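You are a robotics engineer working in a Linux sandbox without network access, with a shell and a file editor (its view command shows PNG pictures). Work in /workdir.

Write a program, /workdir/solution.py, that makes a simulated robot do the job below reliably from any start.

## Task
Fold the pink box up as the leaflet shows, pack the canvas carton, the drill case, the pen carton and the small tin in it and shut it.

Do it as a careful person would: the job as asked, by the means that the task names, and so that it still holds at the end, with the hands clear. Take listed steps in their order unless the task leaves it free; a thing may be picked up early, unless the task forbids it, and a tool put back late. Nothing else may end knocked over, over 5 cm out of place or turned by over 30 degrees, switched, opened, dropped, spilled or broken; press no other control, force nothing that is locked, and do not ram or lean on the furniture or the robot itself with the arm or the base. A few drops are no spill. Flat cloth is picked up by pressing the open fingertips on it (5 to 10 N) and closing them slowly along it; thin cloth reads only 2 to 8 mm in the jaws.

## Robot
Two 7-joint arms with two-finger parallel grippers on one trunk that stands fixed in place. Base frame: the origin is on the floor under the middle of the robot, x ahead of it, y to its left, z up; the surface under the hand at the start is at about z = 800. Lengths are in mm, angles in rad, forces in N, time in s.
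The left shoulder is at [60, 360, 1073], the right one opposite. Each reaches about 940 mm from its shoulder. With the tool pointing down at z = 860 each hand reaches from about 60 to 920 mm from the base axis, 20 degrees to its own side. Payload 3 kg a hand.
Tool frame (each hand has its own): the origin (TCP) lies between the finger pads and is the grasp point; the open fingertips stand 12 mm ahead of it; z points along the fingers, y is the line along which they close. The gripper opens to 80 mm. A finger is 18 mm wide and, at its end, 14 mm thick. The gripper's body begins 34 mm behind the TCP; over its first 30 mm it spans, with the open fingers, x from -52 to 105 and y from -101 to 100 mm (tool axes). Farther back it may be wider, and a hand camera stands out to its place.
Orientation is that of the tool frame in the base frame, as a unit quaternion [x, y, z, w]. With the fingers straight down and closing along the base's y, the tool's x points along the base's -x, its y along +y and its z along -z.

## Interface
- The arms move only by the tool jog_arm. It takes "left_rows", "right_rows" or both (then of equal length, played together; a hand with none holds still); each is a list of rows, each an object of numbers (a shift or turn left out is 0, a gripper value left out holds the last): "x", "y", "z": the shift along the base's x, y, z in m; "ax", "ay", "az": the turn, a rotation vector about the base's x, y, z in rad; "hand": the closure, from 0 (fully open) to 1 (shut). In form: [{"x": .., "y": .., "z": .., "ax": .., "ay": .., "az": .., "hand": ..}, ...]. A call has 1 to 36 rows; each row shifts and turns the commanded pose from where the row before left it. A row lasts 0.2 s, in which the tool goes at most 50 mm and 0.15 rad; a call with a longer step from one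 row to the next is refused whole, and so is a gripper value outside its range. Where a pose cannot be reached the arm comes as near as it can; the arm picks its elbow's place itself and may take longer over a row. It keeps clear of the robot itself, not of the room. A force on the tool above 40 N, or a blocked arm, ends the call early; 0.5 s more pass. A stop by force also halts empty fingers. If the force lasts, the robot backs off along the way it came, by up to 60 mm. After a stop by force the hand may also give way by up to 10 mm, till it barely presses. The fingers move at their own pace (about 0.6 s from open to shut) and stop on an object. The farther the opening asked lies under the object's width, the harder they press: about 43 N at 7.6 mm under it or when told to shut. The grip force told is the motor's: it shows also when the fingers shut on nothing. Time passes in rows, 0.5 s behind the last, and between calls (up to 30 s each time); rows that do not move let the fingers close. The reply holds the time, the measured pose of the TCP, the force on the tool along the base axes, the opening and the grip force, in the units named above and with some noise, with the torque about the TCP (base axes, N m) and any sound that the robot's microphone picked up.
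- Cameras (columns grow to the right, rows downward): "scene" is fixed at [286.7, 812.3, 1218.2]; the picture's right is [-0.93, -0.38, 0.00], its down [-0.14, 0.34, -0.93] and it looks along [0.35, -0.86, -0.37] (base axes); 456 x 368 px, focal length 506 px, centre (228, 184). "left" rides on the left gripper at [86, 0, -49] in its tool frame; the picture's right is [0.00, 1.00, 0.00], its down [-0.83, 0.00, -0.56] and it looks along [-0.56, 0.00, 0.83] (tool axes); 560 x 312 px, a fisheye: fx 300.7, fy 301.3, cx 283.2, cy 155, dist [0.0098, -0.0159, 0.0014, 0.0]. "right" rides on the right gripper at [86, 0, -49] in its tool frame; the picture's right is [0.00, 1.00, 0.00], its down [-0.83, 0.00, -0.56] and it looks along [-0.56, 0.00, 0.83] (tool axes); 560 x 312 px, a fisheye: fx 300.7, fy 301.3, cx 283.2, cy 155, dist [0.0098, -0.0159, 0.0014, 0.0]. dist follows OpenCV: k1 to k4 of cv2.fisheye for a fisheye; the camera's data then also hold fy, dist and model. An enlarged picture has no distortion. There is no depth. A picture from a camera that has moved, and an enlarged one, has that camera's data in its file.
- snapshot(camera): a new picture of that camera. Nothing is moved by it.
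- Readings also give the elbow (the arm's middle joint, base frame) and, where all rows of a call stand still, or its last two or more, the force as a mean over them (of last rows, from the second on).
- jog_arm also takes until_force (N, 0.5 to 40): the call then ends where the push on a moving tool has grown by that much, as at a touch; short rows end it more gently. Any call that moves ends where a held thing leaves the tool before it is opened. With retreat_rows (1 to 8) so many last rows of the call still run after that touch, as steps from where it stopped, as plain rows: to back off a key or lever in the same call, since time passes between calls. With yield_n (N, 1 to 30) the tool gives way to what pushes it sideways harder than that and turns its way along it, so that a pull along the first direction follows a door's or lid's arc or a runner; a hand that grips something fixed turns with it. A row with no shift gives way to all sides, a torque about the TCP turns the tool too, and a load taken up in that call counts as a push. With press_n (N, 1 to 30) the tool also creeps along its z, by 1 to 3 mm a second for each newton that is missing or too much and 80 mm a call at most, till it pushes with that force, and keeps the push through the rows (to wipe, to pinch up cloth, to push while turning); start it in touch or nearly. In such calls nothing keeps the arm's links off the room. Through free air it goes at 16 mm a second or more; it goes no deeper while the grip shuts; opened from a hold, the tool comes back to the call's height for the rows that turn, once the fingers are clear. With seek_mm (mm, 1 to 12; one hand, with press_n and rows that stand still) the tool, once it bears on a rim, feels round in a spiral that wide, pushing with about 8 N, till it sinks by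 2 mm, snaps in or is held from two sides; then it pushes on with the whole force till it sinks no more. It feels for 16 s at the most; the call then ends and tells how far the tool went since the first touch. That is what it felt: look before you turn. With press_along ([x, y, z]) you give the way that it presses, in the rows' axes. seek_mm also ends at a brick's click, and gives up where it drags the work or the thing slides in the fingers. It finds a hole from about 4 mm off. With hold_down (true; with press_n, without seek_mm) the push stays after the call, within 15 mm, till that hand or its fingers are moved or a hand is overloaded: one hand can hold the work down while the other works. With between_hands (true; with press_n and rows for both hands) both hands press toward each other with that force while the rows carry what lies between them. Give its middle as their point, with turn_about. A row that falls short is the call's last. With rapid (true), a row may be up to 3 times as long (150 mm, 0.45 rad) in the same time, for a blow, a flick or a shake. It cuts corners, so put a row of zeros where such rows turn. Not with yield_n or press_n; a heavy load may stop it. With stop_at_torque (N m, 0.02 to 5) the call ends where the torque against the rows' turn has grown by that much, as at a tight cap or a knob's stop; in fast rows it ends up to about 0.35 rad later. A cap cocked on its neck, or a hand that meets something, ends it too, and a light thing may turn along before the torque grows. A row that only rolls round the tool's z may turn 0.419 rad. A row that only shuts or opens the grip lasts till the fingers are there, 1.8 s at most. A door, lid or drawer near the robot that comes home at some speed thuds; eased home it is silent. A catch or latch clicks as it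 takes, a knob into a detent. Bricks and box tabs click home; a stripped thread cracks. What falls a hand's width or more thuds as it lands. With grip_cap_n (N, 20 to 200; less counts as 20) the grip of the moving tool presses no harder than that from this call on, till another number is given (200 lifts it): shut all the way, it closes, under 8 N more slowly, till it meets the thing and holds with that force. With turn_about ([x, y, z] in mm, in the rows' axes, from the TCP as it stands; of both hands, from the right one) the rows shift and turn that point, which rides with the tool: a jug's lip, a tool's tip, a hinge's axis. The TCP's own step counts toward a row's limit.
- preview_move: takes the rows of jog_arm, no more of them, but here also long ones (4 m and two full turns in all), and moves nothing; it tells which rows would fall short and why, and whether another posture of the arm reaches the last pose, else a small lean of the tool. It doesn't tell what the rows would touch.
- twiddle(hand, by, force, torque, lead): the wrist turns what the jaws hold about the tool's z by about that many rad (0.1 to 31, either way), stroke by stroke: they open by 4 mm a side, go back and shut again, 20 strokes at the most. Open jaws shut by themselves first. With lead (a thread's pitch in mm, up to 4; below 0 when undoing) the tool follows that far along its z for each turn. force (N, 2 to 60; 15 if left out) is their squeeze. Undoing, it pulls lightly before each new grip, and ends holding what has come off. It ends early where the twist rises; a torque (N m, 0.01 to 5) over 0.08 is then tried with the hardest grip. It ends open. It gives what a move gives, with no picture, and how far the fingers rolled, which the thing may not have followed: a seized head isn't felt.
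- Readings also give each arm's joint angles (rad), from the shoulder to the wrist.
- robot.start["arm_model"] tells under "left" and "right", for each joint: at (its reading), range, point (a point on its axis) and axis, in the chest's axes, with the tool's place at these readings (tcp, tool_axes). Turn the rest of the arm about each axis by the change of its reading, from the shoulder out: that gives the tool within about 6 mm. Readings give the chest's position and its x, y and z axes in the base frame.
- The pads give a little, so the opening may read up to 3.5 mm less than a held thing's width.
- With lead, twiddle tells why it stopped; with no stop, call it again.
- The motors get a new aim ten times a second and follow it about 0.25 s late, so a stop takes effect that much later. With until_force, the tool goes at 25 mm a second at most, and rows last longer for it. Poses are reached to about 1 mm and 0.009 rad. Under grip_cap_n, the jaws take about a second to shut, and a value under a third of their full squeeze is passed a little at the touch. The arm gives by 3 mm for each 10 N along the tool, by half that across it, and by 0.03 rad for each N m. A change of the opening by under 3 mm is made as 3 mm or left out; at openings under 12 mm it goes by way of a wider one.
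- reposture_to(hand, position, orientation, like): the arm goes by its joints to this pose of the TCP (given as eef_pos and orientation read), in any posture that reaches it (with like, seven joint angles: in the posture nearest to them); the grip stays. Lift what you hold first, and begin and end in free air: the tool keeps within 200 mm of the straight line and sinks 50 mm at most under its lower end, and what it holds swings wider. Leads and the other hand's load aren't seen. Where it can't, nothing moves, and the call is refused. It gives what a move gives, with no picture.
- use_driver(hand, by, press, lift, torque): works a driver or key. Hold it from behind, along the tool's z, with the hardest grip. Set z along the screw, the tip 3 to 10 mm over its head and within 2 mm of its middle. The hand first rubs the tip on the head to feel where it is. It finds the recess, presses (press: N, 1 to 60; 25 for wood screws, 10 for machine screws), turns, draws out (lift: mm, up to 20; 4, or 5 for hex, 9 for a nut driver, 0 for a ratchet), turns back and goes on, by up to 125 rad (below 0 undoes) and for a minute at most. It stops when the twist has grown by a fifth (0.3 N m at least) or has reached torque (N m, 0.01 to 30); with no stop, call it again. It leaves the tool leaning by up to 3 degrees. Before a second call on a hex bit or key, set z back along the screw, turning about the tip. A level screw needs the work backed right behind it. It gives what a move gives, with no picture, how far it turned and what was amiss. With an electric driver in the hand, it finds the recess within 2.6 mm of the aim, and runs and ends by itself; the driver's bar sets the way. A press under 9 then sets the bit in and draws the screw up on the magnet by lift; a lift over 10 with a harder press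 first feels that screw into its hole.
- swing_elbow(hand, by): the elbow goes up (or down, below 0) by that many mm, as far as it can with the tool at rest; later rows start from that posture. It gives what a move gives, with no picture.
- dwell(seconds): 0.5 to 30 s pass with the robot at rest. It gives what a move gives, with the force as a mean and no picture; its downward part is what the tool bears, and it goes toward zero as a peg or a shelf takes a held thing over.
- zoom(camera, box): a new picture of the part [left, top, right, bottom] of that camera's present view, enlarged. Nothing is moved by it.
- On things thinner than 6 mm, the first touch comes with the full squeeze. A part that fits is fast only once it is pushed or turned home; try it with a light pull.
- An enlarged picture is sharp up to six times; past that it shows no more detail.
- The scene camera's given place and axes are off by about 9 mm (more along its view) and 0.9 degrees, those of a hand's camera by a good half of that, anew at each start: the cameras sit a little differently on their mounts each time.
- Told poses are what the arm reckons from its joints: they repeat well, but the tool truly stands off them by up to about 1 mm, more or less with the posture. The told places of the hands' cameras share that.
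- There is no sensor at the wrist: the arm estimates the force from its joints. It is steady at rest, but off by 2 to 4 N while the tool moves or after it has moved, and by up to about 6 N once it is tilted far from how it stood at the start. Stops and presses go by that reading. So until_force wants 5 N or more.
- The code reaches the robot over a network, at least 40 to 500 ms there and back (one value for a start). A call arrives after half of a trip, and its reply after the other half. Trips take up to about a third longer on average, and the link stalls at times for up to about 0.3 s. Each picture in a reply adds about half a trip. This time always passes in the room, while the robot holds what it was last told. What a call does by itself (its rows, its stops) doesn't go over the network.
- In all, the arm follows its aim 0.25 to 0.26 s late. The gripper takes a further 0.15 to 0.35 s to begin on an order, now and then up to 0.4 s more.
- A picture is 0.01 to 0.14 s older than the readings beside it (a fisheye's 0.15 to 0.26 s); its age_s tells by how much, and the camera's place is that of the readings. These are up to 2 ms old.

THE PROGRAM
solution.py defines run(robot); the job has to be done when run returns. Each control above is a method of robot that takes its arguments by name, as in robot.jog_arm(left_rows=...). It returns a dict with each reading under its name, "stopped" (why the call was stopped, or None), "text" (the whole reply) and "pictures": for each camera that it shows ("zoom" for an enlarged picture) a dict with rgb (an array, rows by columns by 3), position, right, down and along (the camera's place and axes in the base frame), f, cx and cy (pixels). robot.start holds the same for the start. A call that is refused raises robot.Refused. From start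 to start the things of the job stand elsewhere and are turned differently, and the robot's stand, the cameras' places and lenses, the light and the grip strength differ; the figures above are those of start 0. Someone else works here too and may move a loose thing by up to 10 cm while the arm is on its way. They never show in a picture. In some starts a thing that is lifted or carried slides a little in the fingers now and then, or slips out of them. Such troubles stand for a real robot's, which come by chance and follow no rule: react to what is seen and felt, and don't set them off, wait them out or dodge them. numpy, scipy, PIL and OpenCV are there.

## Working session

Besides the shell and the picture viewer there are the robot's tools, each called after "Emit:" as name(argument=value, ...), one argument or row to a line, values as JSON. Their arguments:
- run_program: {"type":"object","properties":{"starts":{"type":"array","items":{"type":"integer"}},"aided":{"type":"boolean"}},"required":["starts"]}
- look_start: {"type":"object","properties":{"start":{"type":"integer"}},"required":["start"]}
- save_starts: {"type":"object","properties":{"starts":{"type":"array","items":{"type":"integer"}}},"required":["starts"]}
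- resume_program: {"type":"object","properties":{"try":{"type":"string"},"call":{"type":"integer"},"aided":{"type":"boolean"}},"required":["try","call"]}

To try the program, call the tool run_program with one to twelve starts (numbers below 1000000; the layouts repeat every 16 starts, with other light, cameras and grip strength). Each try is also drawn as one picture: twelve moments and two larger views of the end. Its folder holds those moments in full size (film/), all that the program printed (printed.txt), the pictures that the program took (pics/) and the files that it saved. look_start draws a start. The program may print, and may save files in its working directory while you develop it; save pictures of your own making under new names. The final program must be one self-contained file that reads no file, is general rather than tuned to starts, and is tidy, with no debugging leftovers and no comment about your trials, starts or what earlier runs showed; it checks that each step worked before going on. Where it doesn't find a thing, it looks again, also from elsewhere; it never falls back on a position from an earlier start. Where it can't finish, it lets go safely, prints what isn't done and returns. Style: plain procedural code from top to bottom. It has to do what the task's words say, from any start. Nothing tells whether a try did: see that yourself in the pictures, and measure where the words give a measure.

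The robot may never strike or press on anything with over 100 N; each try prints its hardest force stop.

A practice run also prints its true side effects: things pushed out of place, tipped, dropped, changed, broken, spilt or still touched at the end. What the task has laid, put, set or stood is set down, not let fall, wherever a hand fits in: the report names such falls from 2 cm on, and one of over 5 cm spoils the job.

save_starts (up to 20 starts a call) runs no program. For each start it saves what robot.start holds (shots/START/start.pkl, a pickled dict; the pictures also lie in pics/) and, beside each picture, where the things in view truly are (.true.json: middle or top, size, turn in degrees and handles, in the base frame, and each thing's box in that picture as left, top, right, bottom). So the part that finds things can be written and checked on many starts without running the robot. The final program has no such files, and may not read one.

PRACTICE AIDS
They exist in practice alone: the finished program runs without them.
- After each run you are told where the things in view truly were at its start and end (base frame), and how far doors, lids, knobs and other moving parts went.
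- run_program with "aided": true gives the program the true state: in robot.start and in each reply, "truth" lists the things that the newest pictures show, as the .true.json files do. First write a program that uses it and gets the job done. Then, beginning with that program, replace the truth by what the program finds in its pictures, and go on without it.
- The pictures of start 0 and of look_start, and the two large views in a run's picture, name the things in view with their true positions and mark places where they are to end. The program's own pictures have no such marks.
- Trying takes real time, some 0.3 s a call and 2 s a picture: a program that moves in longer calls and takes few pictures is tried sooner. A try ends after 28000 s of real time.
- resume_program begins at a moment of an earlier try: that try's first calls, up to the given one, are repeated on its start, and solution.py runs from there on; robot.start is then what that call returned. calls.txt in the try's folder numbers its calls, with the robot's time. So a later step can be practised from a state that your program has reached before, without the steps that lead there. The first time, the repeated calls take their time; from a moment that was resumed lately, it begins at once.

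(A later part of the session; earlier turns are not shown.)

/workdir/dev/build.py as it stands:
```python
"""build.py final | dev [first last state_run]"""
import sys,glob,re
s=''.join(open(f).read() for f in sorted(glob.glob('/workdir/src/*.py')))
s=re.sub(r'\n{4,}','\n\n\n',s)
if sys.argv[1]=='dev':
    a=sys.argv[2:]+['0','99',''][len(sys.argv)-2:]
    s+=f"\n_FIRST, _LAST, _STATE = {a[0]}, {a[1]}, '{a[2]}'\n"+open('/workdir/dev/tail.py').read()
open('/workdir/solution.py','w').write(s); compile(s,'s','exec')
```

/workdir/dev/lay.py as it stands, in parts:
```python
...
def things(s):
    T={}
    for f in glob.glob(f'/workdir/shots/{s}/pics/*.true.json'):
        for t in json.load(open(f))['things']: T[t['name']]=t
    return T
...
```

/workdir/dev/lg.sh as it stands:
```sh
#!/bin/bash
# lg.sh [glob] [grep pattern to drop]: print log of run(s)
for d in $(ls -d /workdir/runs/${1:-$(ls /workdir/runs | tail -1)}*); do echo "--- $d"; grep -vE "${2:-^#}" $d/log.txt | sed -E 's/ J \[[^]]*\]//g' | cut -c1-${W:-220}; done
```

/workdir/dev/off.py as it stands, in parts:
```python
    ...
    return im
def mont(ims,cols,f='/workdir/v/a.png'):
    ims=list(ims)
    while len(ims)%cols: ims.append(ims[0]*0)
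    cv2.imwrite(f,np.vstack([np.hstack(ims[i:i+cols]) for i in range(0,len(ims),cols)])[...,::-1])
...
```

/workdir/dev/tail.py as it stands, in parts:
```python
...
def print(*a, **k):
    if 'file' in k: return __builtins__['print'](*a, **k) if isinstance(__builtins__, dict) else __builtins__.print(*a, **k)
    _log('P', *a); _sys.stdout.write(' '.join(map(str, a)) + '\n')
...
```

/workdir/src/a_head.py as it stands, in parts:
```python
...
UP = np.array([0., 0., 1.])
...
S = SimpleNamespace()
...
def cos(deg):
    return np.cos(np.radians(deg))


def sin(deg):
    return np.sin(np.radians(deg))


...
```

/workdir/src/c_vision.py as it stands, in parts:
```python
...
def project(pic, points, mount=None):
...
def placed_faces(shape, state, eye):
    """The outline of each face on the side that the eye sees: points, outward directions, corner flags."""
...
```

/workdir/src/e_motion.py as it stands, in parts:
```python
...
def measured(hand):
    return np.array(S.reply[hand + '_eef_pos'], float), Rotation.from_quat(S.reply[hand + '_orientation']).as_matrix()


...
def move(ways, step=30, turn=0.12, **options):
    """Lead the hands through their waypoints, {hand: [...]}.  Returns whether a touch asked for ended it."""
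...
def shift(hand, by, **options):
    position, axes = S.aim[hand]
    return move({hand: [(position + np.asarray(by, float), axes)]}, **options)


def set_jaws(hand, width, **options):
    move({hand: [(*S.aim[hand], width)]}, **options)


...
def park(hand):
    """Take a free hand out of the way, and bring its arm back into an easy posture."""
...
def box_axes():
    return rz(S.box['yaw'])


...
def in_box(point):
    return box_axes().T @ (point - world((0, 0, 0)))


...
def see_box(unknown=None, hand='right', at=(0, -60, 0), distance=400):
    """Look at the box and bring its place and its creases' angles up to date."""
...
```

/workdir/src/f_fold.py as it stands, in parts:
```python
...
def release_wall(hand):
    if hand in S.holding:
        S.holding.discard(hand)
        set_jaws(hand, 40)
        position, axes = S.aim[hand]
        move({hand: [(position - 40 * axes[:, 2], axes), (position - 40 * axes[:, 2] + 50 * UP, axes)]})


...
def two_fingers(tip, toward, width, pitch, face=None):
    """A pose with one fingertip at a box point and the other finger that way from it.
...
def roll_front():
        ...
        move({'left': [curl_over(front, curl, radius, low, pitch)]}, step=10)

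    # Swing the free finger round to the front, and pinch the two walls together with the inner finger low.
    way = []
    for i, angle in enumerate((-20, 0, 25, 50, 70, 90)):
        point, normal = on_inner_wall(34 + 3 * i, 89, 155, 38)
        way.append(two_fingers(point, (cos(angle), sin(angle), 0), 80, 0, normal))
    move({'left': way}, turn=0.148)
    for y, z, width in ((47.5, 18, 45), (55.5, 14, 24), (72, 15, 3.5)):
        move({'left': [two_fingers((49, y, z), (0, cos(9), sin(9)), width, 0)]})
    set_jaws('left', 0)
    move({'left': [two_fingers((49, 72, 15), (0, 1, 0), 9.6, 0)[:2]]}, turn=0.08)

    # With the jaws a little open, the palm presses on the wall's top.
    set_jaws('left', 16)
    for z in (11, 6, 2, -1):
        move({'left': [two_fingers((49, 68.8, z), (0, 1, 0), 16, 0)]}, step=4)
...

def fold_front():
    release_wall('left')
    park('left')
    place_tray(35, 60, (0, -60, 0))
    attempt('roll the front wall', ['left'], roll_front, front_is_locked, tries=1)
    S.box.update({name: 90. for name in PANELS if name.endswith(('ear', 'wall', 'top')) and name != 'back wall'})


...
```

```bash
cd /workdir && sed -n 1,30p runs/023_start13/solution.py; cut -c1-170 runs/023_start13/log.txt | head -90
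```

```text
import sys; sys.path.insert(0,'/workdir/dev')
from pinch import *
def run(robot):
    init(robot); zoomat(np.array([530,-270,800.]),60); box()
    F=Rz(180)
    wp=lambda th,rho=40:(lambda p,R:(p,R@F))(*wallpose('right',-45,th,rho))
    p,R=g.cmd['right']; call(right=[(p+20*U,Rz(90)@DOWN,hv(50)),(p+20*U,Rz(179)@DOWN)],turn=.15)
    p,R=wp(62); call(right=[(p-R[:,2]*45+50*U,R),(p-R[:,2]*45,R),(p,R)],step=35,turn=.15); grip('right',1)
    raise_('left',10,70); unhold('left')
    call(right=[wp(a) for a in (70,80,90)]); rel('right',(0,0,-7))
    log(fang()); box()
    d0=(58,-20,-52)
    call(left=[AB((70,200,150),d0,80,20),AB((57,222,20),d0,80,25),AB((57,215,-25),d0,80,25),AB((57,196,-25),d0,80,25)],step=35,turn=.15); log(fang())
    arc=lambda a,r=100:(57,86.5+r*np.cos(np.radians(a)),1.5+r*np.sin(np.radians(a)))
    call(left=[AB(arc(a,r),d0,80,25) for a,r in ((5,101),(20,98),(35,95),(50,92),(65,90))],step=15); log(fang())
    P,n=chain(88,5,36); P[0]=57
    call(left=[AB(P,d0,80,10,n)],step=15); log(fang())
    call(left=[over(90,15,36,34,93,37,10)],step=10); log(fang())
    for f,b,r,pt in ((90,45,40,5),(90,70,44,0),(88,82,40,0),(88,92,38,0),(89,110,38,0),(89,130,38,-5),(89,150,38,-8)):
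        call(left=[over(f,b,r,34,93,33,pt)],step=10); log(b,fang())
    P,n=chain(89,155,38); way=[]
    for k,a in enumerate((-20,0,25,50,70,90)):
        P[0]=34+k*3; way.append(AB(P,(np.cos(np.radians(a)),np.sin(np.radians(a)),0),80,0,n))
    call(left=way,turn=.15); log(fang())
    for w in (50,30,16): call(left=[AB((49,min(78.4,88-w,P[1]+(50-w)*.4)-6.45,20),(0,1,0),w,0)]); log(fang())
    call(left=[AB((49,78.4-6.45,20),(0,1,0),9.6,0)]); log(fang()); grip('left',1); log(fang(),g.r['left_gripper_width'],[l for l in g.r['text'].split('\n') if 'sound' in l or 'click' in l])
    grip('left',hv(50)); log(fang()); rel('left',(0,0,100)); unhold('right'); log(fang())
 r [ -75.7 -114.5  141.8] err [-0.1  0.6 -0.1] 0.2 F [-0.6  0.4  3.8] w 49.9
 r [-110.1  -44.6   37.5] err [-0.4  0.2  0.7] 0.2 F [-0.6  1.5  2.2] w 49.9
 l [93.5 10.1 48.7] err [-0.1  0.4  1.2] 0.1 F [-2.   4.3  2.5] w 2.3
# l [ 94.8   9.9 137.3] err [ 0.   0.3 -0.1] 0.2 F [-0.1  0.1  0.3] w 40.2
 r [-91.9 -45.   41.9] err [ 0.  -0.4  0.4] 0.3 F [-1.9  1.1  1.8] w 2.8
 r [-91.4 -45.4  41.8] err [0.4 0.1 7.3] 0.3 F [-3.5  0.4 18.4] w 2.8
front wall=-0 wall top=-0 inner wall=-0 left side=67 right side=90 left front ear=90 right front ear=91
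 l [ 99.2 189.4 -47.6] err [-0.7  0.2 -0.4] 0.3 F [-3.8  2.2  1.2] w 80.0
front wall=0 wall top=-0 inner wall=-0 left side=67 right side=90 left front ear=90 right front ear=91
 l [ 99.4 116.9  61.6] err [0.4 0.4 0.7] 0.4 F [-2.1  2.8  1.4] w 80.0
front wall=65 wall top=7 inner wall=6 left side=67 right side=90 left front ear=90 right front ear=91
 l [98.9 87.5 70.3] err [-0.9  0.2 -0. ] 0.2 F [-0.3  2.5  1.7] w 80.0
front wall=84 wall top=5 inner wall=5 left side=67 right side=90 left front ear=90 right front ear=91
 l [76.7 78.4 72.7] err [-0.3  2.5  0.8] 0.4 F [-3.1  7.2  2.9] w 77.0
front wall=90 wall top=7 inner wall=6 left side=87 right side=91 left front ear=91 right front ear=91
 l [75.5 56.2 69.5] err [-1.7  1.4 -0. ] 0.4 F [-6.1  5.2  3.1] w 77.3
45 front wall=91 wall top=27 inner wall=13 left side=92 right side=91 left front ear=91 right front ear=92
 l [73.8 34.7 65.7] err [0.6 0.9 2.4] 0.4 F [-2.3  5.8  5.7] w 71.5
70 front wall=90 wall top=53 inner wall=12 left side=92 right side=91 left front ear=91 right front ear=92
 l [73.6 36.9 60.9] err [0.6 1.3 2.4] 0.3 F [-0.7  4.8  5.8] w 67.1
82 front wall=90 wall top=64 inner wall=11 left side=90 right side=91 left front ear=91 right front ear=91
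 l [72.7 36.1 56. ] err [1.6 1.1 2.2] 0.6 F [0.8 4.9 5.1] w 64.2
92 front wall=90 wall top=74 inner wall=11 left side=90 right side=91 left front ear=90 right front ear=91
 l [70.6 36.2 52.7] err [1.  0.6 2.6] 0.4 F [0.3 4.7 5. ] w 59.3
110 front wall=90 wall top=91 inner wall=10 left side=91 right side=91 left front ear=90 right front ear=91
 l [68.5 38.2 51.1] err [1.5 0.6 4. ] 0.5 F [1.1 3.2 6.9] w 56.6
130 front wall=90 wall top=99 inner wall=15 left side=91 right side=91 left front ear=90 right front ear=90
 l [66.4 41.7 50.8] err [2.1 0.4 5.8] 0.6 F [2.8 4.1 9.5] w 56.2
150 front wall=90 wall top=99 inner wall=29 left side=91 right side=91 left front ear=90 right front ear=90
 l [ 49.  104.9  45.4] err [2.1 0.1 3.3] 0.4 F [2.7 3.5 4.4] w 80.0
front wall=90 wall top=98 inner wall=41 left side=91 right side=90 left front ear=90 right front ear=90
 l [49.4 63.6 34.1] err [-0.7  0.4  1.8] 0.4 F [-4.6  4.2  2.8] w 48.6
front wall=90 wall top=96 inner wall=34 left side=90 right side=90 left front ear=90 right front ear=90
 l [49.7 73.3 33.5] err [-0.4  0.7  1.2] 0.1 F [ 0.4  0.8 -0.2] w 29.4 stopped in row 1 (left hand): the held thing left the tool; the commanded pose is now the measured 
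front wall=90 wall top=98 inner wall=51 left side=90 right side=90 left front ear=90 right front ear=90
 l [48.5 79.5 33.6] err [ 0.5 -0.5  1.3] 1.1 F [0.2 2.9 3.5] w 20.0
front wall=90 wall top=90 inner wall=71 left side=89 right side=90 left front ear=90 right front ear=90
 l [48.9 81.4 34. ] err [ 1.8 -0.   1.7] 1.4 F [4.  1.8 4.1] w 18.5
front wall=89 wall top=86 inner wall=77 left side=89 right side=90 left front ear=90 right front ear=90
front wall=89 wall top=86 inner wall=78 left side=89 right side=90 left front ear=90 right front ear=90 18.2 []
front wall=88 wall top=81 inner wall=64 left side=88 right side=90 left front ear=89 right front ear=90
 l [ 48.8  83.5 131.6] err [-0.3 -0.2 -0.7] 0.4 F [ 1.3  0.8 -1.5] w 49.9
# r [-91.6 -44.5 130.6] err [ 0.   0.  -0.2] 0.2 F [0.4 2.2 0.3] w 39.8
front wall=52 wall top=56 inner wall=43 left side=67 right side=67 left front ear=85 right front ear=90
```

```bash
cd /workdir && cat dev/lay.py | head -30; cat > /tmp/st.py <<'E'
import sys; sys.path.insert(0,'/workdir/dev')
from lay import *
import numpy as np
for s in range(16):
    T=things(s); L=T['leaflet']; xe=L['centre'][0]-315
    print(s,'xe',round(xe),'leaf',np.round(L['centre'][:2]),round(L['yaw']),'|',' '.join(f"{n[:3]}({T[n]['centre'][0]-xe:.0f},{T[n]['centre'][1]:.0f},{T[n]['yaw']%180:.0f})" for n in ('drill case','small tin','pen carton','canvas carton') if n in T), L['size'])
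E
python /tmp/st.py; grep -h "^S " runs/04[2-5]*/log.txt
```

```text
import json,glob,numpy as np,pickle
def things(s):
    T={}
    for f in glob.glob(f'/workdir/shots/{s}/pics/*.true.json'):
        for t in json.load(open(f))['things']: T[t['name']]=t
    return T
if __name__=='__main__':
  for s in range(16):
    T=things(s); o=f'{s:2d}'
    for n in ('pink box','leaflet','canvas carton','drill case','pen carton','small tin'):
        t=T.get(n); o+= f" | {t['centre'][0]:.0f},{t['centre'][1]:.0f},{(t['yaw']%360-180) if n=='pink box' else t['yaw']:.0f}" if t else ' | -'
    print(o)
  print(things(0)['leaflet'])
  for n,t in things(13).items():
    if 'handles' in t: print(n,t['handles'],t['shut_open'])
0 xe 528 leaf [843. 136.] -92 | dri(59,-2,80) sma(149,40,26) pen(66,303,90) can(119,173,4) [420.0, 193.0, 265.0]
1 xe 479 leaf [794. 140.] -90 | dri(156,-43,165) sma(61,157,18) pen(56,45,72) can(173,211,92) [420.0, 193.0, 265.0]
2 xe 460 leaf [775. 206.] -88 | dri(130,70,83) sma(107,177,172) pen(63,51,96) can(123,284,29) [420.0, 193.0, 265.0]
3 xe 464 leaf [779. 135.] -91 | dri(150,-17,87) sma(130,124,27) pen(48,146,106) can(167,244,95) [420.0, 193.0, 265.0]
4 xe 579 leaf [894.  90.] -90 | dri(155,14,93) sma(71,-81,101) pen(63,65,95) can(141,170,87) [420.0, 193.0, 265.0]
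5 xe 479 leaf [794. 145.] -89 | dri(122,8,6) sma(85,127,158) pen(31,-56,99) can(113,259,115) [420.0, 193.0, 265.0]
6 xe 479 leaf [794. 147.] -90 | dri(112,-86,22) sma(128,16,58) pen(32,146,86) can(144,249,102) [420.0, 193.0, 265.0]
7 xe 485 leaf [800. 185.] -90 | dri(53,24,75) sma(166,6,42) pen(67,236,96) can(146,155,85) [420.0, 193.0, 265.0]
8 xe 516 leaf [831. 106.] -85 | dri(129,-43,134) sma(135,65,9) pen(60,110,94) can(115,258,152) [420.0, 193.0, 265.0]
9 xe 529 leaf [844. 140.] -90 | dri(78,35,125) sma(120,-76,2) pen(142,164,121) can(146,334,64) [420.0, 193.0, 265.0]
10 xe 461 leaf [776. 133.] -89 | dri(143,-19,5) sma(47,-63,123) pen(117,126,112) can(117,303,14) [420.0, 193.0, 265.0]
11 xe 473 leaf [788. 117.] -90 | dri(128,-94,56) sma(144,119,24) pen(134,36,175) can(72,248,107) [420.0, 193.0, 265.0]
S table 799.8 edge 528 leaflet [758.1 -78. ] lane -270 [-2.   1.5 -1.8 -0.3  0.5  0.4]
S table 800.0 edge 479 leaflet [684.9 -80. ] lane -270 [-2.2  5.3 -8.2 -0.9  0.2  0.6]Traceback (most recent call last):
  File "/tmp/st.py", line 5, in <module>
    T=things(s); L=T['leaflet']; xe=L['centre'][0]-315
                   ~^^^^^^^^^^^
KeyError: 'leaflet'
```

```bash
cd /workdir && cut -c1-190 runs/040_start13/log.txt | head -90; head -5 runs/040_start13/calls.txt; cat runs/039_start13/solution.py | head -12; cat runs/035_start13/solution.py | head -20
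```

```text
J [0.014, -0.278, 0.127, 2.569, 0.047, 0.848, 0.106] [-0.175, -0.042, 0.058, 2.316, 0.0, 0.867, -0.119] [51.9, 350.1, 1399.0] [129.1, -366.6, 1392.0]
 l [ 0.2 99.1 66.3] err [ 0.2 -0.1 -0.1] 0.3 F [0.3 2.9 1.8] w 61.2 r [  -0.7 -318.4   32.6] err [-0.7 -0.4  0.3] 0.1 F [-1.4  2.5  1.3] w 44.3
 l [ 0.6 99.2 60.6] err [ 0.6 -0.   4.2] 0.5 F [-0.4  3.7 10.9] w 61.1
 r [ -0.4 -70.5 244. ] err [-0.5 -0.4  0.6] 0.3 F [-1.9  0.8  4.3] w 2.8
back wall=80 lid=10 lid flap=44 left lid wing=95 right lid wing=94 box [ 1.1 -3.   2. ] tilt 0
J [0.269, 0.953, 0.538, 1.477, 0.599, 0.45, -1.599] [0.36, 0.237, -0.108, 1.899, -0.737, 1.344, 0.579] [337.0, 240.0, 1198.9] [207.1, -314.0, 1360.9]
 r [  -0.2 -245.4  175. ] err [-0.3 -1.3  1.1] 0.3 F [ 0.1 -1.2  4.1] w 2.8
lid=2 lid flap=64 left lid wing=95 right lid wing=94 box [ 1.1 -2.   1. ] tilt 0
 r [   0.6 -330.3  240.8] err [ 0.6 -0.3  0.8] 0.4 F [-1.7  3.8  1.4] w 60.2
back wall=27 lid=-0 lid flap=64 box [ 1.1 -3.   1. ] tilt 0
 r [   0.6 -298.7   53.7] err [ 0.6 -0.2  0.1] 0.2 F [-0.7  2.   1.8] w 0.0
back wall=27 lid=-1 lid flap=64 left lid wing=95 right lid wing=94 box [ 2.1 -3.9  1. ] tilt 0
 r [   0.1 -219.5  169.9] err [ 0.  -0.4  0.1] 0.2 F [-0.1  0.8  3.1] w 0.0
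back wall=54 lid=3 lid flap=64 left lid wing=95 right lid wing=94 box [ 2.1 -3.9  1. ] tilt 0
 r [   0.2 -134.7  176.1] err [ 0.2 -0.6  0. ] 0.3 F [-1.6 -0.5  2.1] w 79.4
back wall=86 lid=9 lid flap=64 left lid wing=95 right lid wing=94 box [ 9.2 -5.7  1. ] tilt 0
 r [  0.6 -69.9  89.1] err [ 0.6 -0.2  0.1] 0.7 F [-1.7  2.1  4.8] w 79.7
back wall=90 lid=56 lid flap=64 left lid wing=95 right lid wing=94 box [10.2 -6.6  1. ] tilt 0
 r [  0.2 -67.3  81.6] err [ 0.1 -1.9  0.7] 0.2 F [-3.3 -1.7  1.3] w 79.7
back wall=90 lid=55 lid flap=64 left lid wing=95 right lid wing=94 box [10.1 -1.6  1. ] tilt 0
 l [  0.2 169.3  76.5] err [0.2 0.1 0.1] 0.4 F [0.4 3.1 2.5] w 61.2
 r [  1.  -58.9  76.4] err [ 0.9 -0.3  1. ] 0.2 F [-2.   1.4  3.9] w 79.6
back wall=90 lid=67 lid flap=64 right lid wing=94 box [10.9  3.4  1. ] tilt 0
 l [  1.3 104.3 103.8] err [1.3 0.  0.2] 0.4 F [1.5 3.  2.1] w 41.2
 l [ 0.4 92.8 95.4] err [0.4 0.2 0.4] 0.4 F [0.5 4.7 2.8] w 41.2
back wall=89 lid=69 lid flap=89 right lid wing=94 box [10.9  3.4  1. ] tilt 0
 l [ 0.6 80.8 92.1] err [0.6 0.7 0.2] 0.4 F [0.7 5.6 1.3] w 41.2
back wall=86 lid=73 lid flap=109 right lid wing=94 box [10.9  2.4  1. ] tilt 0
 l [ 0.3 83.8 71.3] err [ 0.3  0.5 -0.5] 0.4 F [1.2 4.9 2.9] w 41.2 r [  1.1 -56.3  71.7] err [ 1.  -1.7  1.1] 0.4 F [-1.5 -1.8  3.7] w 79.4
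back wall=87 lid=80 lid flap=110 right lid wing=94 box [12.   1.4  1. ] tilt 0
 l [ -0.3 174.4 132.4] err [-0.3 -0.4 -0.2] 0.3 F [0.5 2.6 1. ] w 41.2
back wall=87 lid=80 lid flap=93 left lid wing=94 right lid wing=94 box [10.9  2.4  1. ] tilt 0
 r [  0.6 -50.5  63.4] err [ 0.6 -0.1  0.1] 0.1 F [-3.3  1.3  5.3] w 79.6
back wall=88 lid=92 lid flap=88 left lid wing=94 right lid wing=94 box [10.9  2.4  1. ] tilt 0 []
 r [  0.6 -49.6  62. ] err [ 0.6 -0.3  1.3] 0.5 F [-1.4  0.7  7.2] w 79.4
back wall=88 lid=94 lid flap=86 left lid wing=94 right lid wing=94 box [10.9  2.4  1. ] tilt 0 []
 r [  0.1 -52.7  68.3] err [ 0.  -0.4 -0.4] 0.4 F [-0.7  2.2  3. ] w 79.6
back wall=88 lid=94 left lid wing=94 right lid wing=94 box [10.9  2.4  1. ] tilt 0
 r [  0.  -52.4  83.6] err [-0.1 -0.1 -0.1] 0.4 F [-2.   2.   2.4] w 79.6
back wall=88 lid=94 left lid wing=94 right lid wing=94 box [10.9  2.4  1. ] tilt 0
 r [  1.3 -62.2 234.7] err [0.8 0.1 1. ] 0.4 F [0.3 1.7 3.6] w 79.6
back wall=88 lid=94 lid flap=85 right lid wing=94 box [10.9  2.4  1. ] tilt 0
back wall=88 lid=94 lid flap=85 right lid wing=94 box [10.9  2.4  1. ] tilt 0
J [0.082, 0.707, 0.595, 1.702, 0.649, 0.538, -1.641] [0.223, 0.124, -0.194, 2.014, 0.108, 1.004, 0.007] [312.0, 293.0, 1269.2] [180.0, -349.1, 1376.9]
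1 2.3 s jog_arm
2 4.4 s jog_arm
3 5.8 s jog_arm
4 7.8 s jog_arm
5 9.2 s jog_arm
import sys; sys.path.insert(0,'/workdir/dev')
from pinch import *
def run(robot):
    init(robot); snap('right'); box(); xe=523
    g.r=robot.jog_arm(right_rows=[{'hand':hv(40)}],grip_cap_n=200)
    home('left',(480,300,1000)); home('right',(560,-420,1000)); jj()
    R=g.B@Rx(-45)@Rz(-90)@DOWN; p=W(0,90.5,53.7)-R[:,2]*12.3
    q,Q=wingpose(0,10)
    call(right=[(q-Q[:,2]*70,Q,hv(30)),(q,Q)],left=[(p+80*U,R,hv(60)),(p+4*U,R)],step=35,turn=.15); call(left=[(p-6*U,R)],step=5); grip('right',1)
    call(right=[wingpose(b,10) for b in range(5,65,5)],step=15)
    grip('right',hv(30))
    p,R=g.cmd['right']; call(right=[(p-R[:,2]*30+40*U,R),(W(0,-250,270),g.B@Rz(45)@DOWN)],step=35,turn=.15); log(lang(30,30))
import sys; sys.path.insert(0,'/workdir/dev')
from pinch import *
def jj(): log('J',g.r['left_joint angles'],g.r['right_joint angles'],g.r['left_elbow'],g.r['right_elbow'])
def run(robot):
    init(robot); snap('right'); log(list(g.T)); jj()
    if 'pink box' not in g.T: log('no truth'); return
    box(); xe=523
    g.r=robot.jog_arm(right_rows=[{'hand':hv(40)}],grip_cap_n=200)
    g.r=robot.reposture_to(hand='left',position=[480,300,1000],orientation=[0,1,0,0],like=[0,0,0,2.25,0,1,0]); g.cmd['left']=pose(g.r,'left'); jj(); log(g.r['time_s'])
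    grab('right',-1,Y=20); slide('right',(xe+90,-140),-20); unhold('right')
    R=g.B@Rx(-45)@Rz(-90)@DOWN; p=W(-30,90.5,53.7)-R[:,2]*12.3
    q,Q,hh=pusher(0,0,163.2,35); back=g.B@np.array([0,-1.,0])
    call(right=[(q+back*50+130*U,Q,hh),(q+back*50-6*U,Q),(q-6*U,Q)],step=35,turn=.15); log(lang(0,0))
    call(left=[(p+80*U,R,hv(60)),(p+4*U,R)],step=35,turn=.15); call(left=[(p-7*U,R)],step=5); jj()
    call(right=[pusher(b,b,163.2,p) for b,p in ((0,35),(10,35),(20,35),(30,35))],step=15); log(lang(30,30))
    call(right=[pusher(b,b,163.2,p) for b,p in ((45,35),(60,33),(75,28),(90,22))],step=20); log(lang(90,90))
    call(right=[pusher(90,105,163.2,15),pusher(90,120,145,12),pusher(90,132,145,10)],step=20); log(lang(90,132))
    rel('left',g.B@(0,70,20))
    call(right=[pusher(90,a,140,5,40,0) for a in (145,155,166)],step=15); log(lang(90,166))
    call(right=[pusher(90,a,140,5,40,0) for a in (155,140)],step=15); rel('right',(0,-30,30)); log(lang(90,147)); box()
```

View /workdir/runs/040_start13/film.png

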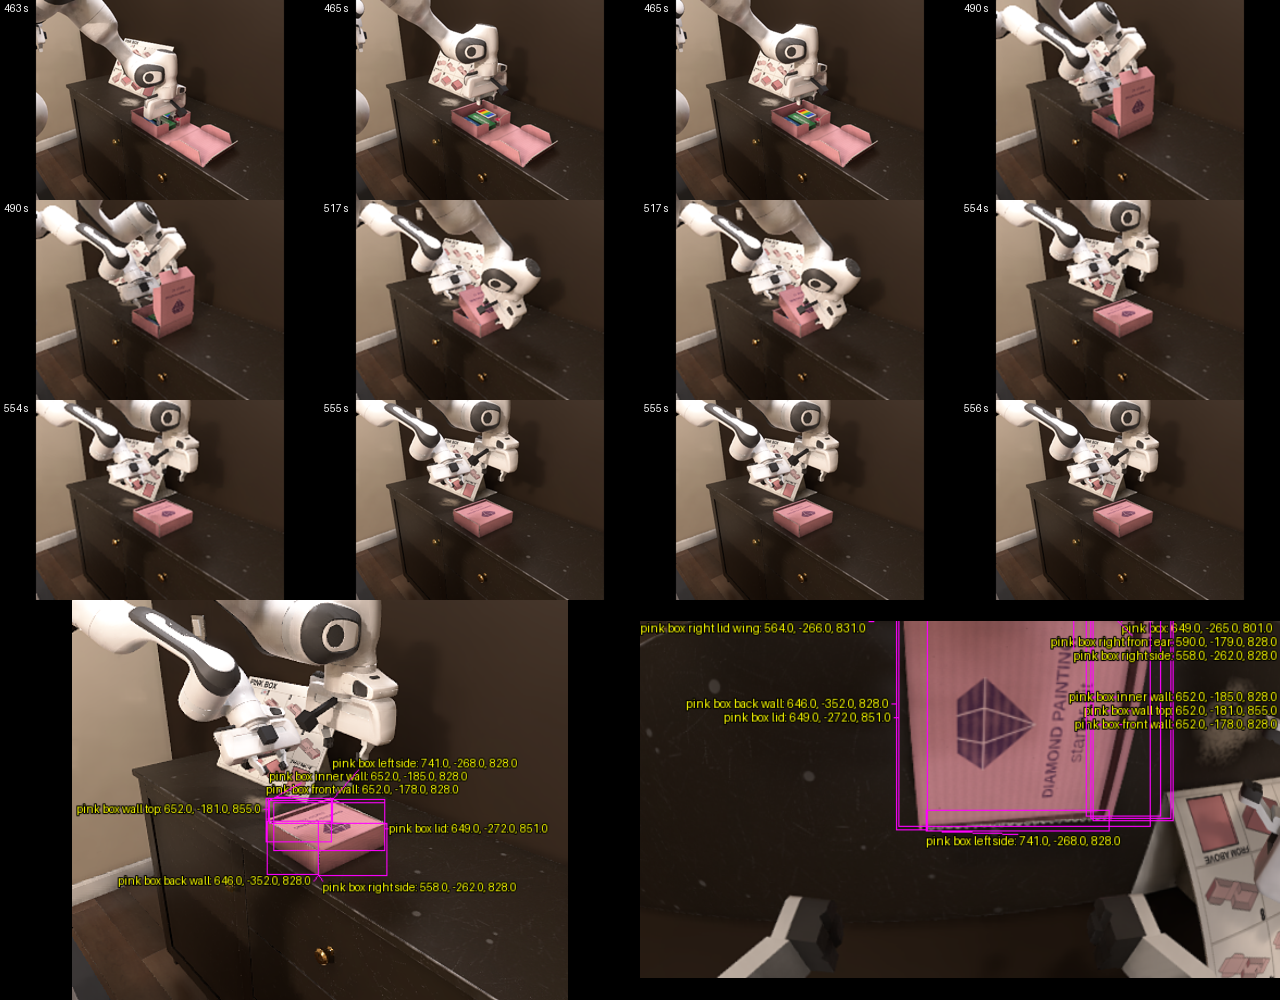

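```bash
cd /workdir && python - <<'E'
import re
p='src/f_fold.py'; s=open(p).read()
a=s.index("    for y, z, width in ((47.5, 18, 45)"); b=s.index("def fold_front():")
s=s[:a]+'''    for y, z, width in ((47.5, 18, 45), (55.5, 14, 24)):
        move({'left': [two_fingers((49, y, z), (0, cos(9), sin(9)), width, 0)]})
    press_tabs_home()


def press_tabs_home():
    """The inner finger keeps the inner wall over its slots while the palm presses on the wall's top."""
    middle, heard = 83.2, S.clicks
    for push in (1.5, 3, 0, 4):
        move({'left': [two_fingers((49, middle - 11.2, 15), (0, cos(9), sin(9)), 3.5, 0)]})
        set_jaws('left', 0)
        for lean in (0, -5, 2):
            move({'left': [two_fingers((49, middle - 11.2, 15), (0, cos(lean), sin(lean)), 9.6, 0)[:2]]}, turn=0.08)
        middle = in_box(measured('left')[0])[1]
        set_jaws('left', 13)
        for z in (14, 10, 6, 2, -1):
            move({'left': [two_fingers((49, middle - 11.2 + push, z), (0, cos(3), sin(3)), 13, 0)[:2]]}, step=4)
        if S.clicks > heard and in_box(measured('left')[0])[2] < 22.5:
            break
    set_jaws('left', 40)
    shift('left', 55 * UP)
    shift('left', box_axes() @ (90, 0, 60))


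def front_is_locked():
    park('left')
    release_wall('right')
    S.box.update({name: 90. for name in ('front wall', 'wall top', 'inner wall', 'left wall', 'right wall')})
    see_box({name: np.arange(30, 96, 5) for name in ('front wall', 'left wall', 'right wall')})
    return min(S.box[name] for name in ('front wall', 'left wall', 'right wall')) > 82


'''+s[b:]
open(p,'w').write(s)
E
python dev/build.py dev 5 8 045
```

```text
(no output)
```

Emit:
resume_program(
  try="045_start10",
  call=144,
  aided=true,
)

```text
start 10: the program ran to its end; ended at 499 s after 156 calls; force stops 1, the hardest at 40 N; side effects: none; picture: runs/046_start10/film.png
truly, at the start (base frame, mm): pink box middle [669.0, -291.0, 801.0], turned 174.0 degrees; canvas carton middle [578.0, 303.0, 810.0], turned -166.0 degrees; pink box inside top [669.0, -293.0, 803.0], turned 174.0 degrees; drill case middle [604.0, -19.0, 810.0], turned 5.0 degrees; pen carton middle [578.0, 126.0, 809.0], turned -68.0 degrees; small tin middle [508.0, -63.0, 809.0], turned -57.0 degrees; leaflet middle [776.0, 133.0, 933.0], turned -89.0 degrees; pink box right side middle [551.0, -280.0, 801.0], turned to 0.0 degrees (shut 90.0, open 0.0); pink box right front ear middle [562.0, -168.0, 801.0], turned to -0.0 degrees (shut 90.0, open 0.0); pink box right back ear middle [540.0, -392.0, 801.0], turned to 0.0 degrees (shut 90.0, open 0.0); pink box front wall middle [680.0, -178.0, 801.0], turned to -0.0 degrees (shut 90.0, open 0.0); pink box wall top middle [683.0, -149.0, 801.0], turned to -0.0 degrees (shut 90.0, open 0.0); pink box inner wall middle [685.0, -119.0, 801.0], turned to -0.0 degrees (shut 90.0, open 0.0); pink box back wall middle [658.0, -404.0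, 801.0], turned to -0.0 degrees (shut 90.0, open 0.0); pink box right lid wing middle [540.0, -504.0, 801.0], turned to 0.0 degrees (shut 90.0, open 0.0); pink box left side middle [786.0, -302.0, 801.0], turned to 0.0 degrees (shut 90.0, open 0.0)
truly, at the end (base frame, mm): pink box middle [567.0, -257.0, 802.0], turned 178.0 degrees; canvas carton middle [578.0, 303.0, 810.0], turned -166.0 degrees; pink box inside top [567.0, -258.0, 803.0], turned 178.0 degrees; drill case middle [604.0, -19.0, 810.0], turned 5.0 degrees; pen carton middle [578.0, 126.0, 809.0], turned -68.0 degrees; small tin middle [512.0, -75.0, 809.0], turned -62.0 degrees; pink box right back ear middle [502.0, -338.0, 828.0], turned to 88.3 degrees (shut 90.0, open 0.0); pink box right lid wing middle [472.0, -478.0, 822.0], turned to 90.2 degrees (shut 90.0, open 0.0); pink box back wall middle [563.0, -370.0, 802.0], turned to -0.0 degrees (shut 90.0, open 0.0); pink box right side middle [476.0, -253.0, 828.0], turned to 90.3 degrees (shut 90.0, open 0.0); pink box left back ear middle [626.0, -344.0, 828.0], turned to 87.2 degrees (shut 90.0, open 0.0); pink box lid middle [559.0, -478.0, 801.0], turned to 0.0 degrees (shut 90.0, open 0.0); pink box lid flap middle [555.0, -570.0, 821.0], turned to 61.3 degrees (shut 90.0, open 0.0); pink box left lid wing middle [645.0, -485.0, 822.0], turned to 89.9 degrees (shut 90.0, open 0.0); pink box wall top middle [570.0, -173.0, 855.0], turned to 90.4 degrees (shut 90.0, open 0.0); pink box left side middle [659.0, -260.0, 828.0], turned to 89.2 degrees (shut 90.0, open 0.0)
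truly, parts that move: pink box right side turns from 90 (shut) to 0 (open) degrees: 0 at the start, 0 to 129.3 on the way, 90.3 at the end; pink box right front ear turns from 90 (shut) to 0 (open) degrees: -0 at the start, -0 to 172 on the way, 89.6 at the end; pink box right back ear turns from 90 (shut) to 0 (open) degrees: 0 at the start, 0 to 172 on the way, 88.3 at the end; pink box front wall turns from 90 (shut) to 0 (open) degrees: -0 at the start, -0.6 to 90.6 on the way, 89.5 at the end; pink box wall top turns from 90 (shut) to 0 (open) degrees: -0 at the start, -0.4 to 97.9 on the way, 90.4 at the end; pink box inner wall turns from 90 (shut) to 0 (open) degrees: -0 at the start, -0.2 to 110.4 on the way, 88.9 at the end; pink box back wall turns from 90 (shut) to 0 (open) degrees: -0 at the start, -1.9 to 1.3 on the way, -0 at the end; pink box right lid wing turns from 90 (shut) to 0 (open) degrees: 0 at the start, 0 to 172 on the way, 90.2 at the end
The box is folded, packed and shut.
```

```bash
cd /workdir && grep -E "press_tabs" runs/046*/log.txt | sed -E 's/ J \[[^]]*\]//g' | cut -c1-150; dev/lg.sh 046
```

```text
# 177 press_tabs_home<roll_front  l [48.6 78.6 28.7] F [-4.6  7.9  5.8] w 10.9
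# 178 press_tabs_home<roll_front  l [48.6 78.5 28.7] F [-6.7  6.8  6. ] w 10.9
# 179 press_tabs_home<roll_front  l [47.4 82.3 28.3] F [ 0.8 -1.6  1.8] w 9.3
# 180 press_tabs_home<roll_front  l [47.3 83.3 28. ] F [ 1.9 -4.   4.6] w 9.9
# 181 press_tabs_home<roll_front  l [47.9 82.9 27.8] F [-3.1  2.6  4. ] w 9.3
# 182 press_tabs_home<roll_front  l [47.9 83.2 28. ] F [-0.4  0.9  0.1] w 13.4
# 183 press_tabs_home<roll_front  l [47.3 84.6 25.5] F [ 0.3 -1.1  1.1] w 13.4
! 184 press_tabs_home<roll_front  l [47.3 84.6 23.3] F [ 0.6 -0.4  2.8] w 13.4 heard: click, click
# 185 press_tabs_home<roll_front  l [47.3 84.1 23.2] F [-0.1 -0.4  9.9] w 13.4
# 186 press_tabs_home<roll_front  l [47.3 83.2 22.5] F [-1.   2.6 17.3] w 13.4
# 187 press_tabs_home<roll_front  l [47.3 83.2 22. ] F [-1.5  2.2 21.5] w 13.4
# 188 press_tabs_home<roll_front  l [47.  82.9 22.1] F [-2.9  1.3  2.7] w 40.3
# 189 press_tabs_home<roll_front  l [47.6 85.6 65.6] F [-2.2  0.5 -0.2] w 40.3
# 190 press_tabs_home<roll_front  l [137.1  85.8 125.3] F [-2.8  0.2 -1.7] w 40.3
--- /workdir/runs/046_start10
== 5 roll the front wall call 144
@ 156 r box 518.4,-270.3,59.8 cov 0.77 err 1.4,1.7,-0.2 lw=69(64) rw=61(65)
! 184 press_tabs_home<roll_front  l [47.3 84.6 23.3] F [ 0.6 -0.4  2.8] w 13.4 heard: click, click
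@ 196 r box 519.6,-271.3,59.8 cov 0.87 err 0.6,-1.3,0.8 FW=89(90) lw=90(89) rw=95(90)
== 6 fold the lid's wings call 196
@ 205 r box 676.9,-270.5,-89.9 cov 0.89 err -0.1,-0.5,0.1
@ 216 r box 677.9,-269.9,-89.9 cov 0.91 err -0.1,0.1,0.1 lwg=62(62)
@ 227 r box 677.9,-271.0,-89.8 cov 0.91 err -0.1,-1.0,0.2 rwg=62(62)
== 7 fold the lid's flap call 227
@ 235 r box 576.8,-269.2,-24.8 cov 0.79 err -1.2,-0.2,0.2
@ 246 r box 578.1,-266.7,-25.2 cov 0.64 err 3.1,-0.7,-0.2 flap=60(62)
== 8 set the wings upright call 246
@ 254 r box 587.5,-270.5,0.5 cov 0.88 err -0.5,-0.5,0.5
@ 263 r box 571.0,-269.6,-3.3 cov 0.78 err 3.0,-0.6,-0.3 lwg=68(67)
@ 272 r box 555.1,-266.9,-6.9 cov 0.81 err 3.1,0.1,0.1 lw=92(89) lwg=69(69)
@ 282 r box 550.0,-264.9,-10.0 cov 0.72 err 4.0,-1.9,-1.0 lw=93(89) lwg=91(90)
@ 291 r box 555.3,-259.8,-3.9 cov 0.87 err -1.7,-0.8,1.1 rwg=78(79)
@ 300 r box 566.1,-257.2,-1.8 cov 0.95 err -0.9,-0.2,0.2 rwg=92(90)
P The box is folded, packed and shut.
== end call 300
```

```bash
cd /workdir && sed -n '/^== 8/,$p' runs/046*/log.txt | sed -E 's/ J \[[^]]*\]//g' | cut -c1-150 | grep -v travel; grep -B2 -A12 "@ set" runs/027*/log.txt | cut -c1-150 | head -50
```

```text
== 8 set the wings upright call 246
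# 248 hold_wall<slide_tray  r [-88.8 -28.6  40.3] F [ 0.4 -0.2  1.8] w 49.9
# 249 hold_wall<slide_tray  r [-89.5 -28.4  40.3] F [ 0.5 -0.2  2.2] w 2.9
# 250 slide_tray<place_tray  r [-86.8 -27.6  40.3] F [0.4 1.4 1.1] w 2.9
# 251 release_wall<slide_tray  r [-86.7 -27.6  38.7] F [ 0.5  0.8 -1.2] w 39.7
# 252 release_wall<slide_tray  r [-87.  -28.  129.5] F [1.2 0.7 0.7] w 39.7
@ 254 r box 587.5,-270.5,0.5 cov 0.88 err -0.5,-0.5,0.5
# 256 flatten_wing<set_wings  r [  83.7 -235.3   25.4] F [0.3 1.4 0.3] w 79.7
# 257 flatten_wing<set_wings  r [  83.7 -235.5   21.5] F [-1.9  1.7 14.9] w 79.7
# 258 flatten_wing<set_wings  r [  57.6 -236.2   24.8] F [ 6.5  1.1 15.9] w 31.7
# 259 flatten_wing<set_wings  r [  52.6 -235.7   15. ] F [ 4.   1.3 17.3] w 32.3
# 260 flatten_wing<set_wings  r [  81.8 -236.    71.2] F [ 1.4  0.7 -0.2] w 31.7
# 261 flatten_wing<set_wings  r [  82.1 -235.8  121.4] F [ 0.4 -0.5 -1.2] w 31.7
@ 263 r box 571.0,-269.6,-3.3 cov 0.78 err 3.0,-0.6,-0.3 lwg=68(67)
# 265 flatten_wing<set_wings  r [  83.6 -236.1   26.1] F [1.6 1.3 0.4] w 80.0
# 266 flatten_wing<set_wings  r [  83.7 -236.4   21.4] F [ 0.3  2.2 14.2] w 80.0
# 267 flatten_wing<set_wings  r [  57.5 -236.7   24.9] F [ 7.6  0.1 18.9] w 31.7
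# 268 flatten_wing<set_wings  r [  52.4 -236.8   15.1] F [ 4.4  2.4 18.5] w 32.6
# 269 flatten_wing<set_wings  r [  81.8 -236.4   71.4] F [ 0.9  1.6 -0.4] w 32.0
# 270 flatten_wing<set_wings  r [  81.6 -237.6  121.5] F [0.9 0.4 0.1] w 32.0
@ 272 r box 555.1,-266.9,-6.9 cov 0.81 err 3.1,0.1,0.1 lw=92(89) lwg=69(69)
# 275 flatten_wing<set_wings  r [  80.2 -237.3   26.5] F [ 0.   1.  -0.1] w 80.0
# 276 flatten_wing<set_wings  r [  80.5 -237.    21.8] F [-0.9  2.  15.4] w 80.0
# 277 flatten_wing<set_wings  r [  53.2 -237.    24.7] F [ 8.4  0.7 20.1] w 31.7
# 278 flatten_wing<set_wings  r [  48.8 -237.    16.7] F [-1.7  0.7 22.2] w 32.0
# 279 flatten_wing<set_wings  r [  77.7 -237.5   72.6] F [ 0.  -1.1 -0.8] w 32.3
# 280 flatten_wing<set_wings  r [  78.1 -237.3  122.8] F [ 0.8 -0.3 -0.9] w 32.3
@ 282 r box 550.0,-264.9,-10.0 cov 0.72 err 4.0,-1.9,-1.0 lw=93(89) lwg=91(90)
# 284 flatten_wing<set_wings  r [ -80.8 -238.6   27.6] F [ 2.1  0.6 -0.4] w 79.7
# 285 flatten_wing<set_wings  r [ -80.3 -237.7   21.2] F [-4.3  1.  15. ] w 78.7
# 286 flatten_wing<set_wings  r [ -52.  -237.8   24.2] F [-5.3  1.1 21. ] w 32.0
# 287 flatten_wing<set_wings  r [ -50.9 -238.3   15. ] F [-19.2   2.6  29.4] w 30.4
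# 288 flatten_wing<set_wings  r [ -78.4 -237.9   73.5] F [ 2.   1.3 -0.3] w 32.6
# 289 flatten_wing<set_wings  r [ -78.3 -237.5  123.7] F [ 1.5  0.8 -0.5] w 32.6
@ 291 r box 555.3,-259.8,-3.9 cov 0.87 err -1.7,-0.8,1.1 rwg=78(79)
# 293 flatten_wing<set_wings  r [ -81.2 -238.    27.8] F [0.8 0.8 0.2] w 80.0
# 294 flatten_wing<set_wings  r [ -80.8 -238.2   21.2] F [-2.6  0.8 14.4] w 79.4
# 295 flatten_wing<set_wings  r [ -53.5 -238.1   24.5] F [-5.1  0.4 18.4] w 31.4
# 296 flatten_wing<set_wings  r [ -47.2 -237.7   16.3] F [-4.4  3.5 27.6] w 33.0
# 297 flatten_wing<set_wings  r [ -79.8 -238.1   73.3] F [ 2.4  1.  -0.6] w 32.3
# 298 flatten_wing<set_wings  r [ -79.7 -237.8  124. ] F [1.3 0.4 0.4] w 32.3
@ 300 r box 566.1,-257.2,-1.8 cov 0.95 err -0.9,-0.2,0.2 rwg=92(90)
P The box is folded, packed and shut.
== end call 300
# r [  80.  -238.5   26.1] err [-0.5 -1.5 -0.6] 0.4 F [1.8 2.5 2. ] w 79.8
 r [  80.3 -238.    22.2] err [-0.3 -1.   6.5] 0.6 F [-2.4  2.3 13.8] w 79.9
@ set 63.4
 r [  54.  -236.8   25.6] err [2.  0.3 7.4] 0.7 F [ 5.7  1.8 15.6] w 31.9
@ 130 126.2 [-1.  0.] -0.0
 r [  49.3 -237.1   16.7] err [ 2.1 -0.  10.4] 1.7 F [-2.7  1.8 21.8] w 31.9
@ flat 172.0 [-4.  0.] -0.0
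# r [  83.2 -236.8   72.9] err [-0.5  0.3  0.6] 0.6 F [-0.9  1.4  1.3] w 31.9
# r [  83.3 -238.1  122. ] err [-0.4 -1.  -0.3] 0.6 F [0.1 0.7 1.8] w 31.9
@ rest 94.3 [-3.  3.] -2.0
# r [ -80.5 -236.8   27.3] err [0.1 0.2 0.6] 0.5 F [-2.6  3.4  1.9] w 79.3
 r [ -79.8 -237.2   21. ] err [ 0.8 -0.2  5.3] 1.6 F [-5.8  4.7 15.8] w 78.7
@ set 1.3
 r [ -52.5 -236.9   23.8] err [-0.5  0.2  5.6] 1.0 F [-8.1  1.1 21.2] w 30.4
@ 130 1.3 [2. 0.] -1.0
 r [ -43.7 -237.    15.3] err [0.4 0.9 9. ] 0.7 F [-2.6  0.3 21.4] w 32.3
@ flat 1.3 [10.  1.] 1.0
# r [ -91.1 -238.3   72.1] err [-0.4 -0.1 -0.2] 0.9 F [-0.4  1.3  2.8] w 32.0
# r [ -90.5 -237.3  122.4] err [0.2 0.9 0.1] 0.8 F [ 0.2 -0.2  0.9] w 32.0
@ rest 1.3 [0. 0.] 0.0
# r [  -1.1 -296.7   26.2] err [-1.1  0.2 -0.5] 0.4 F [0.4 1.7 2.4] w 79.2
 r [  -0.5 -297.1   21.9] err [-0.5 -0.2  6.2] 0.7 F [-4.8  1.9 14.9] w 79.0
@ set 64.0
 r [   0.3 -270.5   25.3] err [ 0.3 -2.2  7.1] 0.3 F [-1.3 -4.7 16. ] w 31.9
@ 130 128.4 [ 1. -1.] 0.0
 r [  -1.3 -262.6   16.6] err [-0.3 -1.1 10.3] 1.3 F [-4.4  0.4 23.1] w 32.5
@ flat 172.0 [-1.  8.] 0.0
# r [  -1.3 -302.4   72.6] err [-1.5 -0.4  0.3] 0.8 F [-1.   2.   2.1] w 32.3
# r [  -1.7 -301.9  122.4] err [-1.9  0.1  0.1] 0.7 F [0.2 2.1 1.8] w 32.3
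@ rest 94.2 [ 0. 10.] 0.0
```

```bash
cd /workdir && cat dev/off.py; cat > dev/ov.py <<'E'
"""ov.py run n1 n2 ... : overlays of the fitted box on the pictures taken at those calls -> v/a.png"""
import sys,glob,pickle,re
src=''.join(open(f).read() for f in sorted(glob.glob('/workdir/src/*.py'))); exec(src)
def load(run): return pickle.load(open(glob.glob(f'/workdir/runs/{run}*/pics.pkl')[0],'rb'))
def use(p):
    S.mount={h:m.copy() for h,m in p['mount'].items()}; S.table=p['table']; p['pic']['clear']=p['pic']['clear'].astype(np.float32); return p['pic']
def draw(pic,shape=None,st=None,k=2,im=None,col=(0,255,0)):
    if im is None: im=cv2.resize(pic['rgb'],None,fx=k,fy=k,interpolation=cv2.INTER_CUBIC)
    if st:
        for pts,_,_ in placed_faces(shape,st,pic['position']):
            cv2.polylines(im,[np.round(((project(pic,pts)+.5)*k-.5)*8).astype(np.int32)],True,col,1,cv2.LINE_AA,3)
    return im
def mont(ims,cols,out='/workdir/v/a.png'):
    ims=list(ims)+[np.zeros_like(ims[0])]*(-len(ims)%cols)
    cv2.imwrite(out,np.vstack([np.hstack(ims[i:i+cols]) for i in range(0,len(ims),cols)])[:,:,::-1])
if __name__=='__main__':
    P=load(sys.argv[1]); ns=list(map(int,sys.argv[2:])); ims=[]
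    for p in P:
        if p['n'] in ns or not ns:
            pic=use(p); k=1.5 if len(ns)<=4 and ns else 1
            im=draw(pic,box_faces,p.get('result'),k); cv2.putText(im,str(p['n']),(5,20),0,.6,(255,255,0),2); ims.append(im)
    mont(ims,2 if len(ims)<=4 else 3)
E
python dev/ov.py 046 156 246 263 282
```

```text
"""offline helpers: load the program's parts into this namespace"""
import sys,pickle,glob,time; sys.path.insert(0,'/workdir/dev')
for f in ('a_head','b_model','c_vision','d_find'): exec(open(f'/workdir/src/{f}.py').read())
from lay import things
np.set_printoptions(precision=2,suppress=True,linewidth=200)
S.table=800.; S.mount={h:np.zeros(6) for h in HANDS}
POSE={}
def measured(h): return POSE[h]
def prep(v):
    tag,h,pic,pose=v; pic=dict(pic,hand=h); POSE[h]=pose; POSE['left' if h=='right' else 'right']=(np.array([-500,0,3000.]),DOWN)
    S.reply={'left_gripper_width':80,'right_gripper_width':80}; pic['clear']=clear_of_hands(pic); return pic
FLAT={n:0. for n in PANELS if n!='floor'}
def load(s): return [prep(v) for v in pickle.load(open(glob.glob(f'/workdir/runs/04[23]_start{s}/views.pkl')[0],'rb')) if v[0]!='touch']
def draw(pic,shape,state,k=2):
    im=cv2.resize(pic['rgb'],None,fx=k,fy=k,interpolation=cv2.INTER_CUBIC)
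    im=(im*(0.6+0.4*cv2.resize(pic['clear'],None,fx=k,fy=k))[...,None]+40*(1-cv2.resize(pic['clear'],None,fx=k,fy=k))[...,None]*np.array([0,0,1])).astype(np.uint8)
    for p,_,_ in placed_faces(shape,state,pic['position']):
        cv2.polylines(im,[np.round(((project(pic,p)+.5)*k-.5)*8).astype(np.int32)],True,(0,255,0),1,cv2.LINE_AA,3)
    return im
def mont(ims,cols,f='/workdir/v/a.png'):
    ims=list(ims)
    while len(ims)%cols: ims.append(ims[0]*0)
    cv2.imwrite(f,np.vstack([np.hstack(ims[i:i+cols]) for i in range(0,len(ims),cols)])[...,::-1])
def calib(s):
    S.mount={h:np.zeros(6) for h in HANDS}
    P=load(s); T=things(s)['pink box']
    st=dict(FLAT,x=T['centre'][0],y=T['centre'][1],yaw=T['yaw']%360-180)
    sp=dict(x=30,y=30,yaw=10); sp.update({('right',i):(8 if i<3 else .7) for i in range(6)})
    q,g=fit([(P[i],pink(P[i])[0]) for i in (1,4,5,6)],box_faces,st,sp,(16,10,6,4,3,3))
    q,g=fit([(P[i],pink(P[i])[0]) for i in (7,8)],box_faces,q,{('left',i):(8 if i<3 else .7) for i in range(6)},(16,10,6,4,3,3))
    return P,q
```

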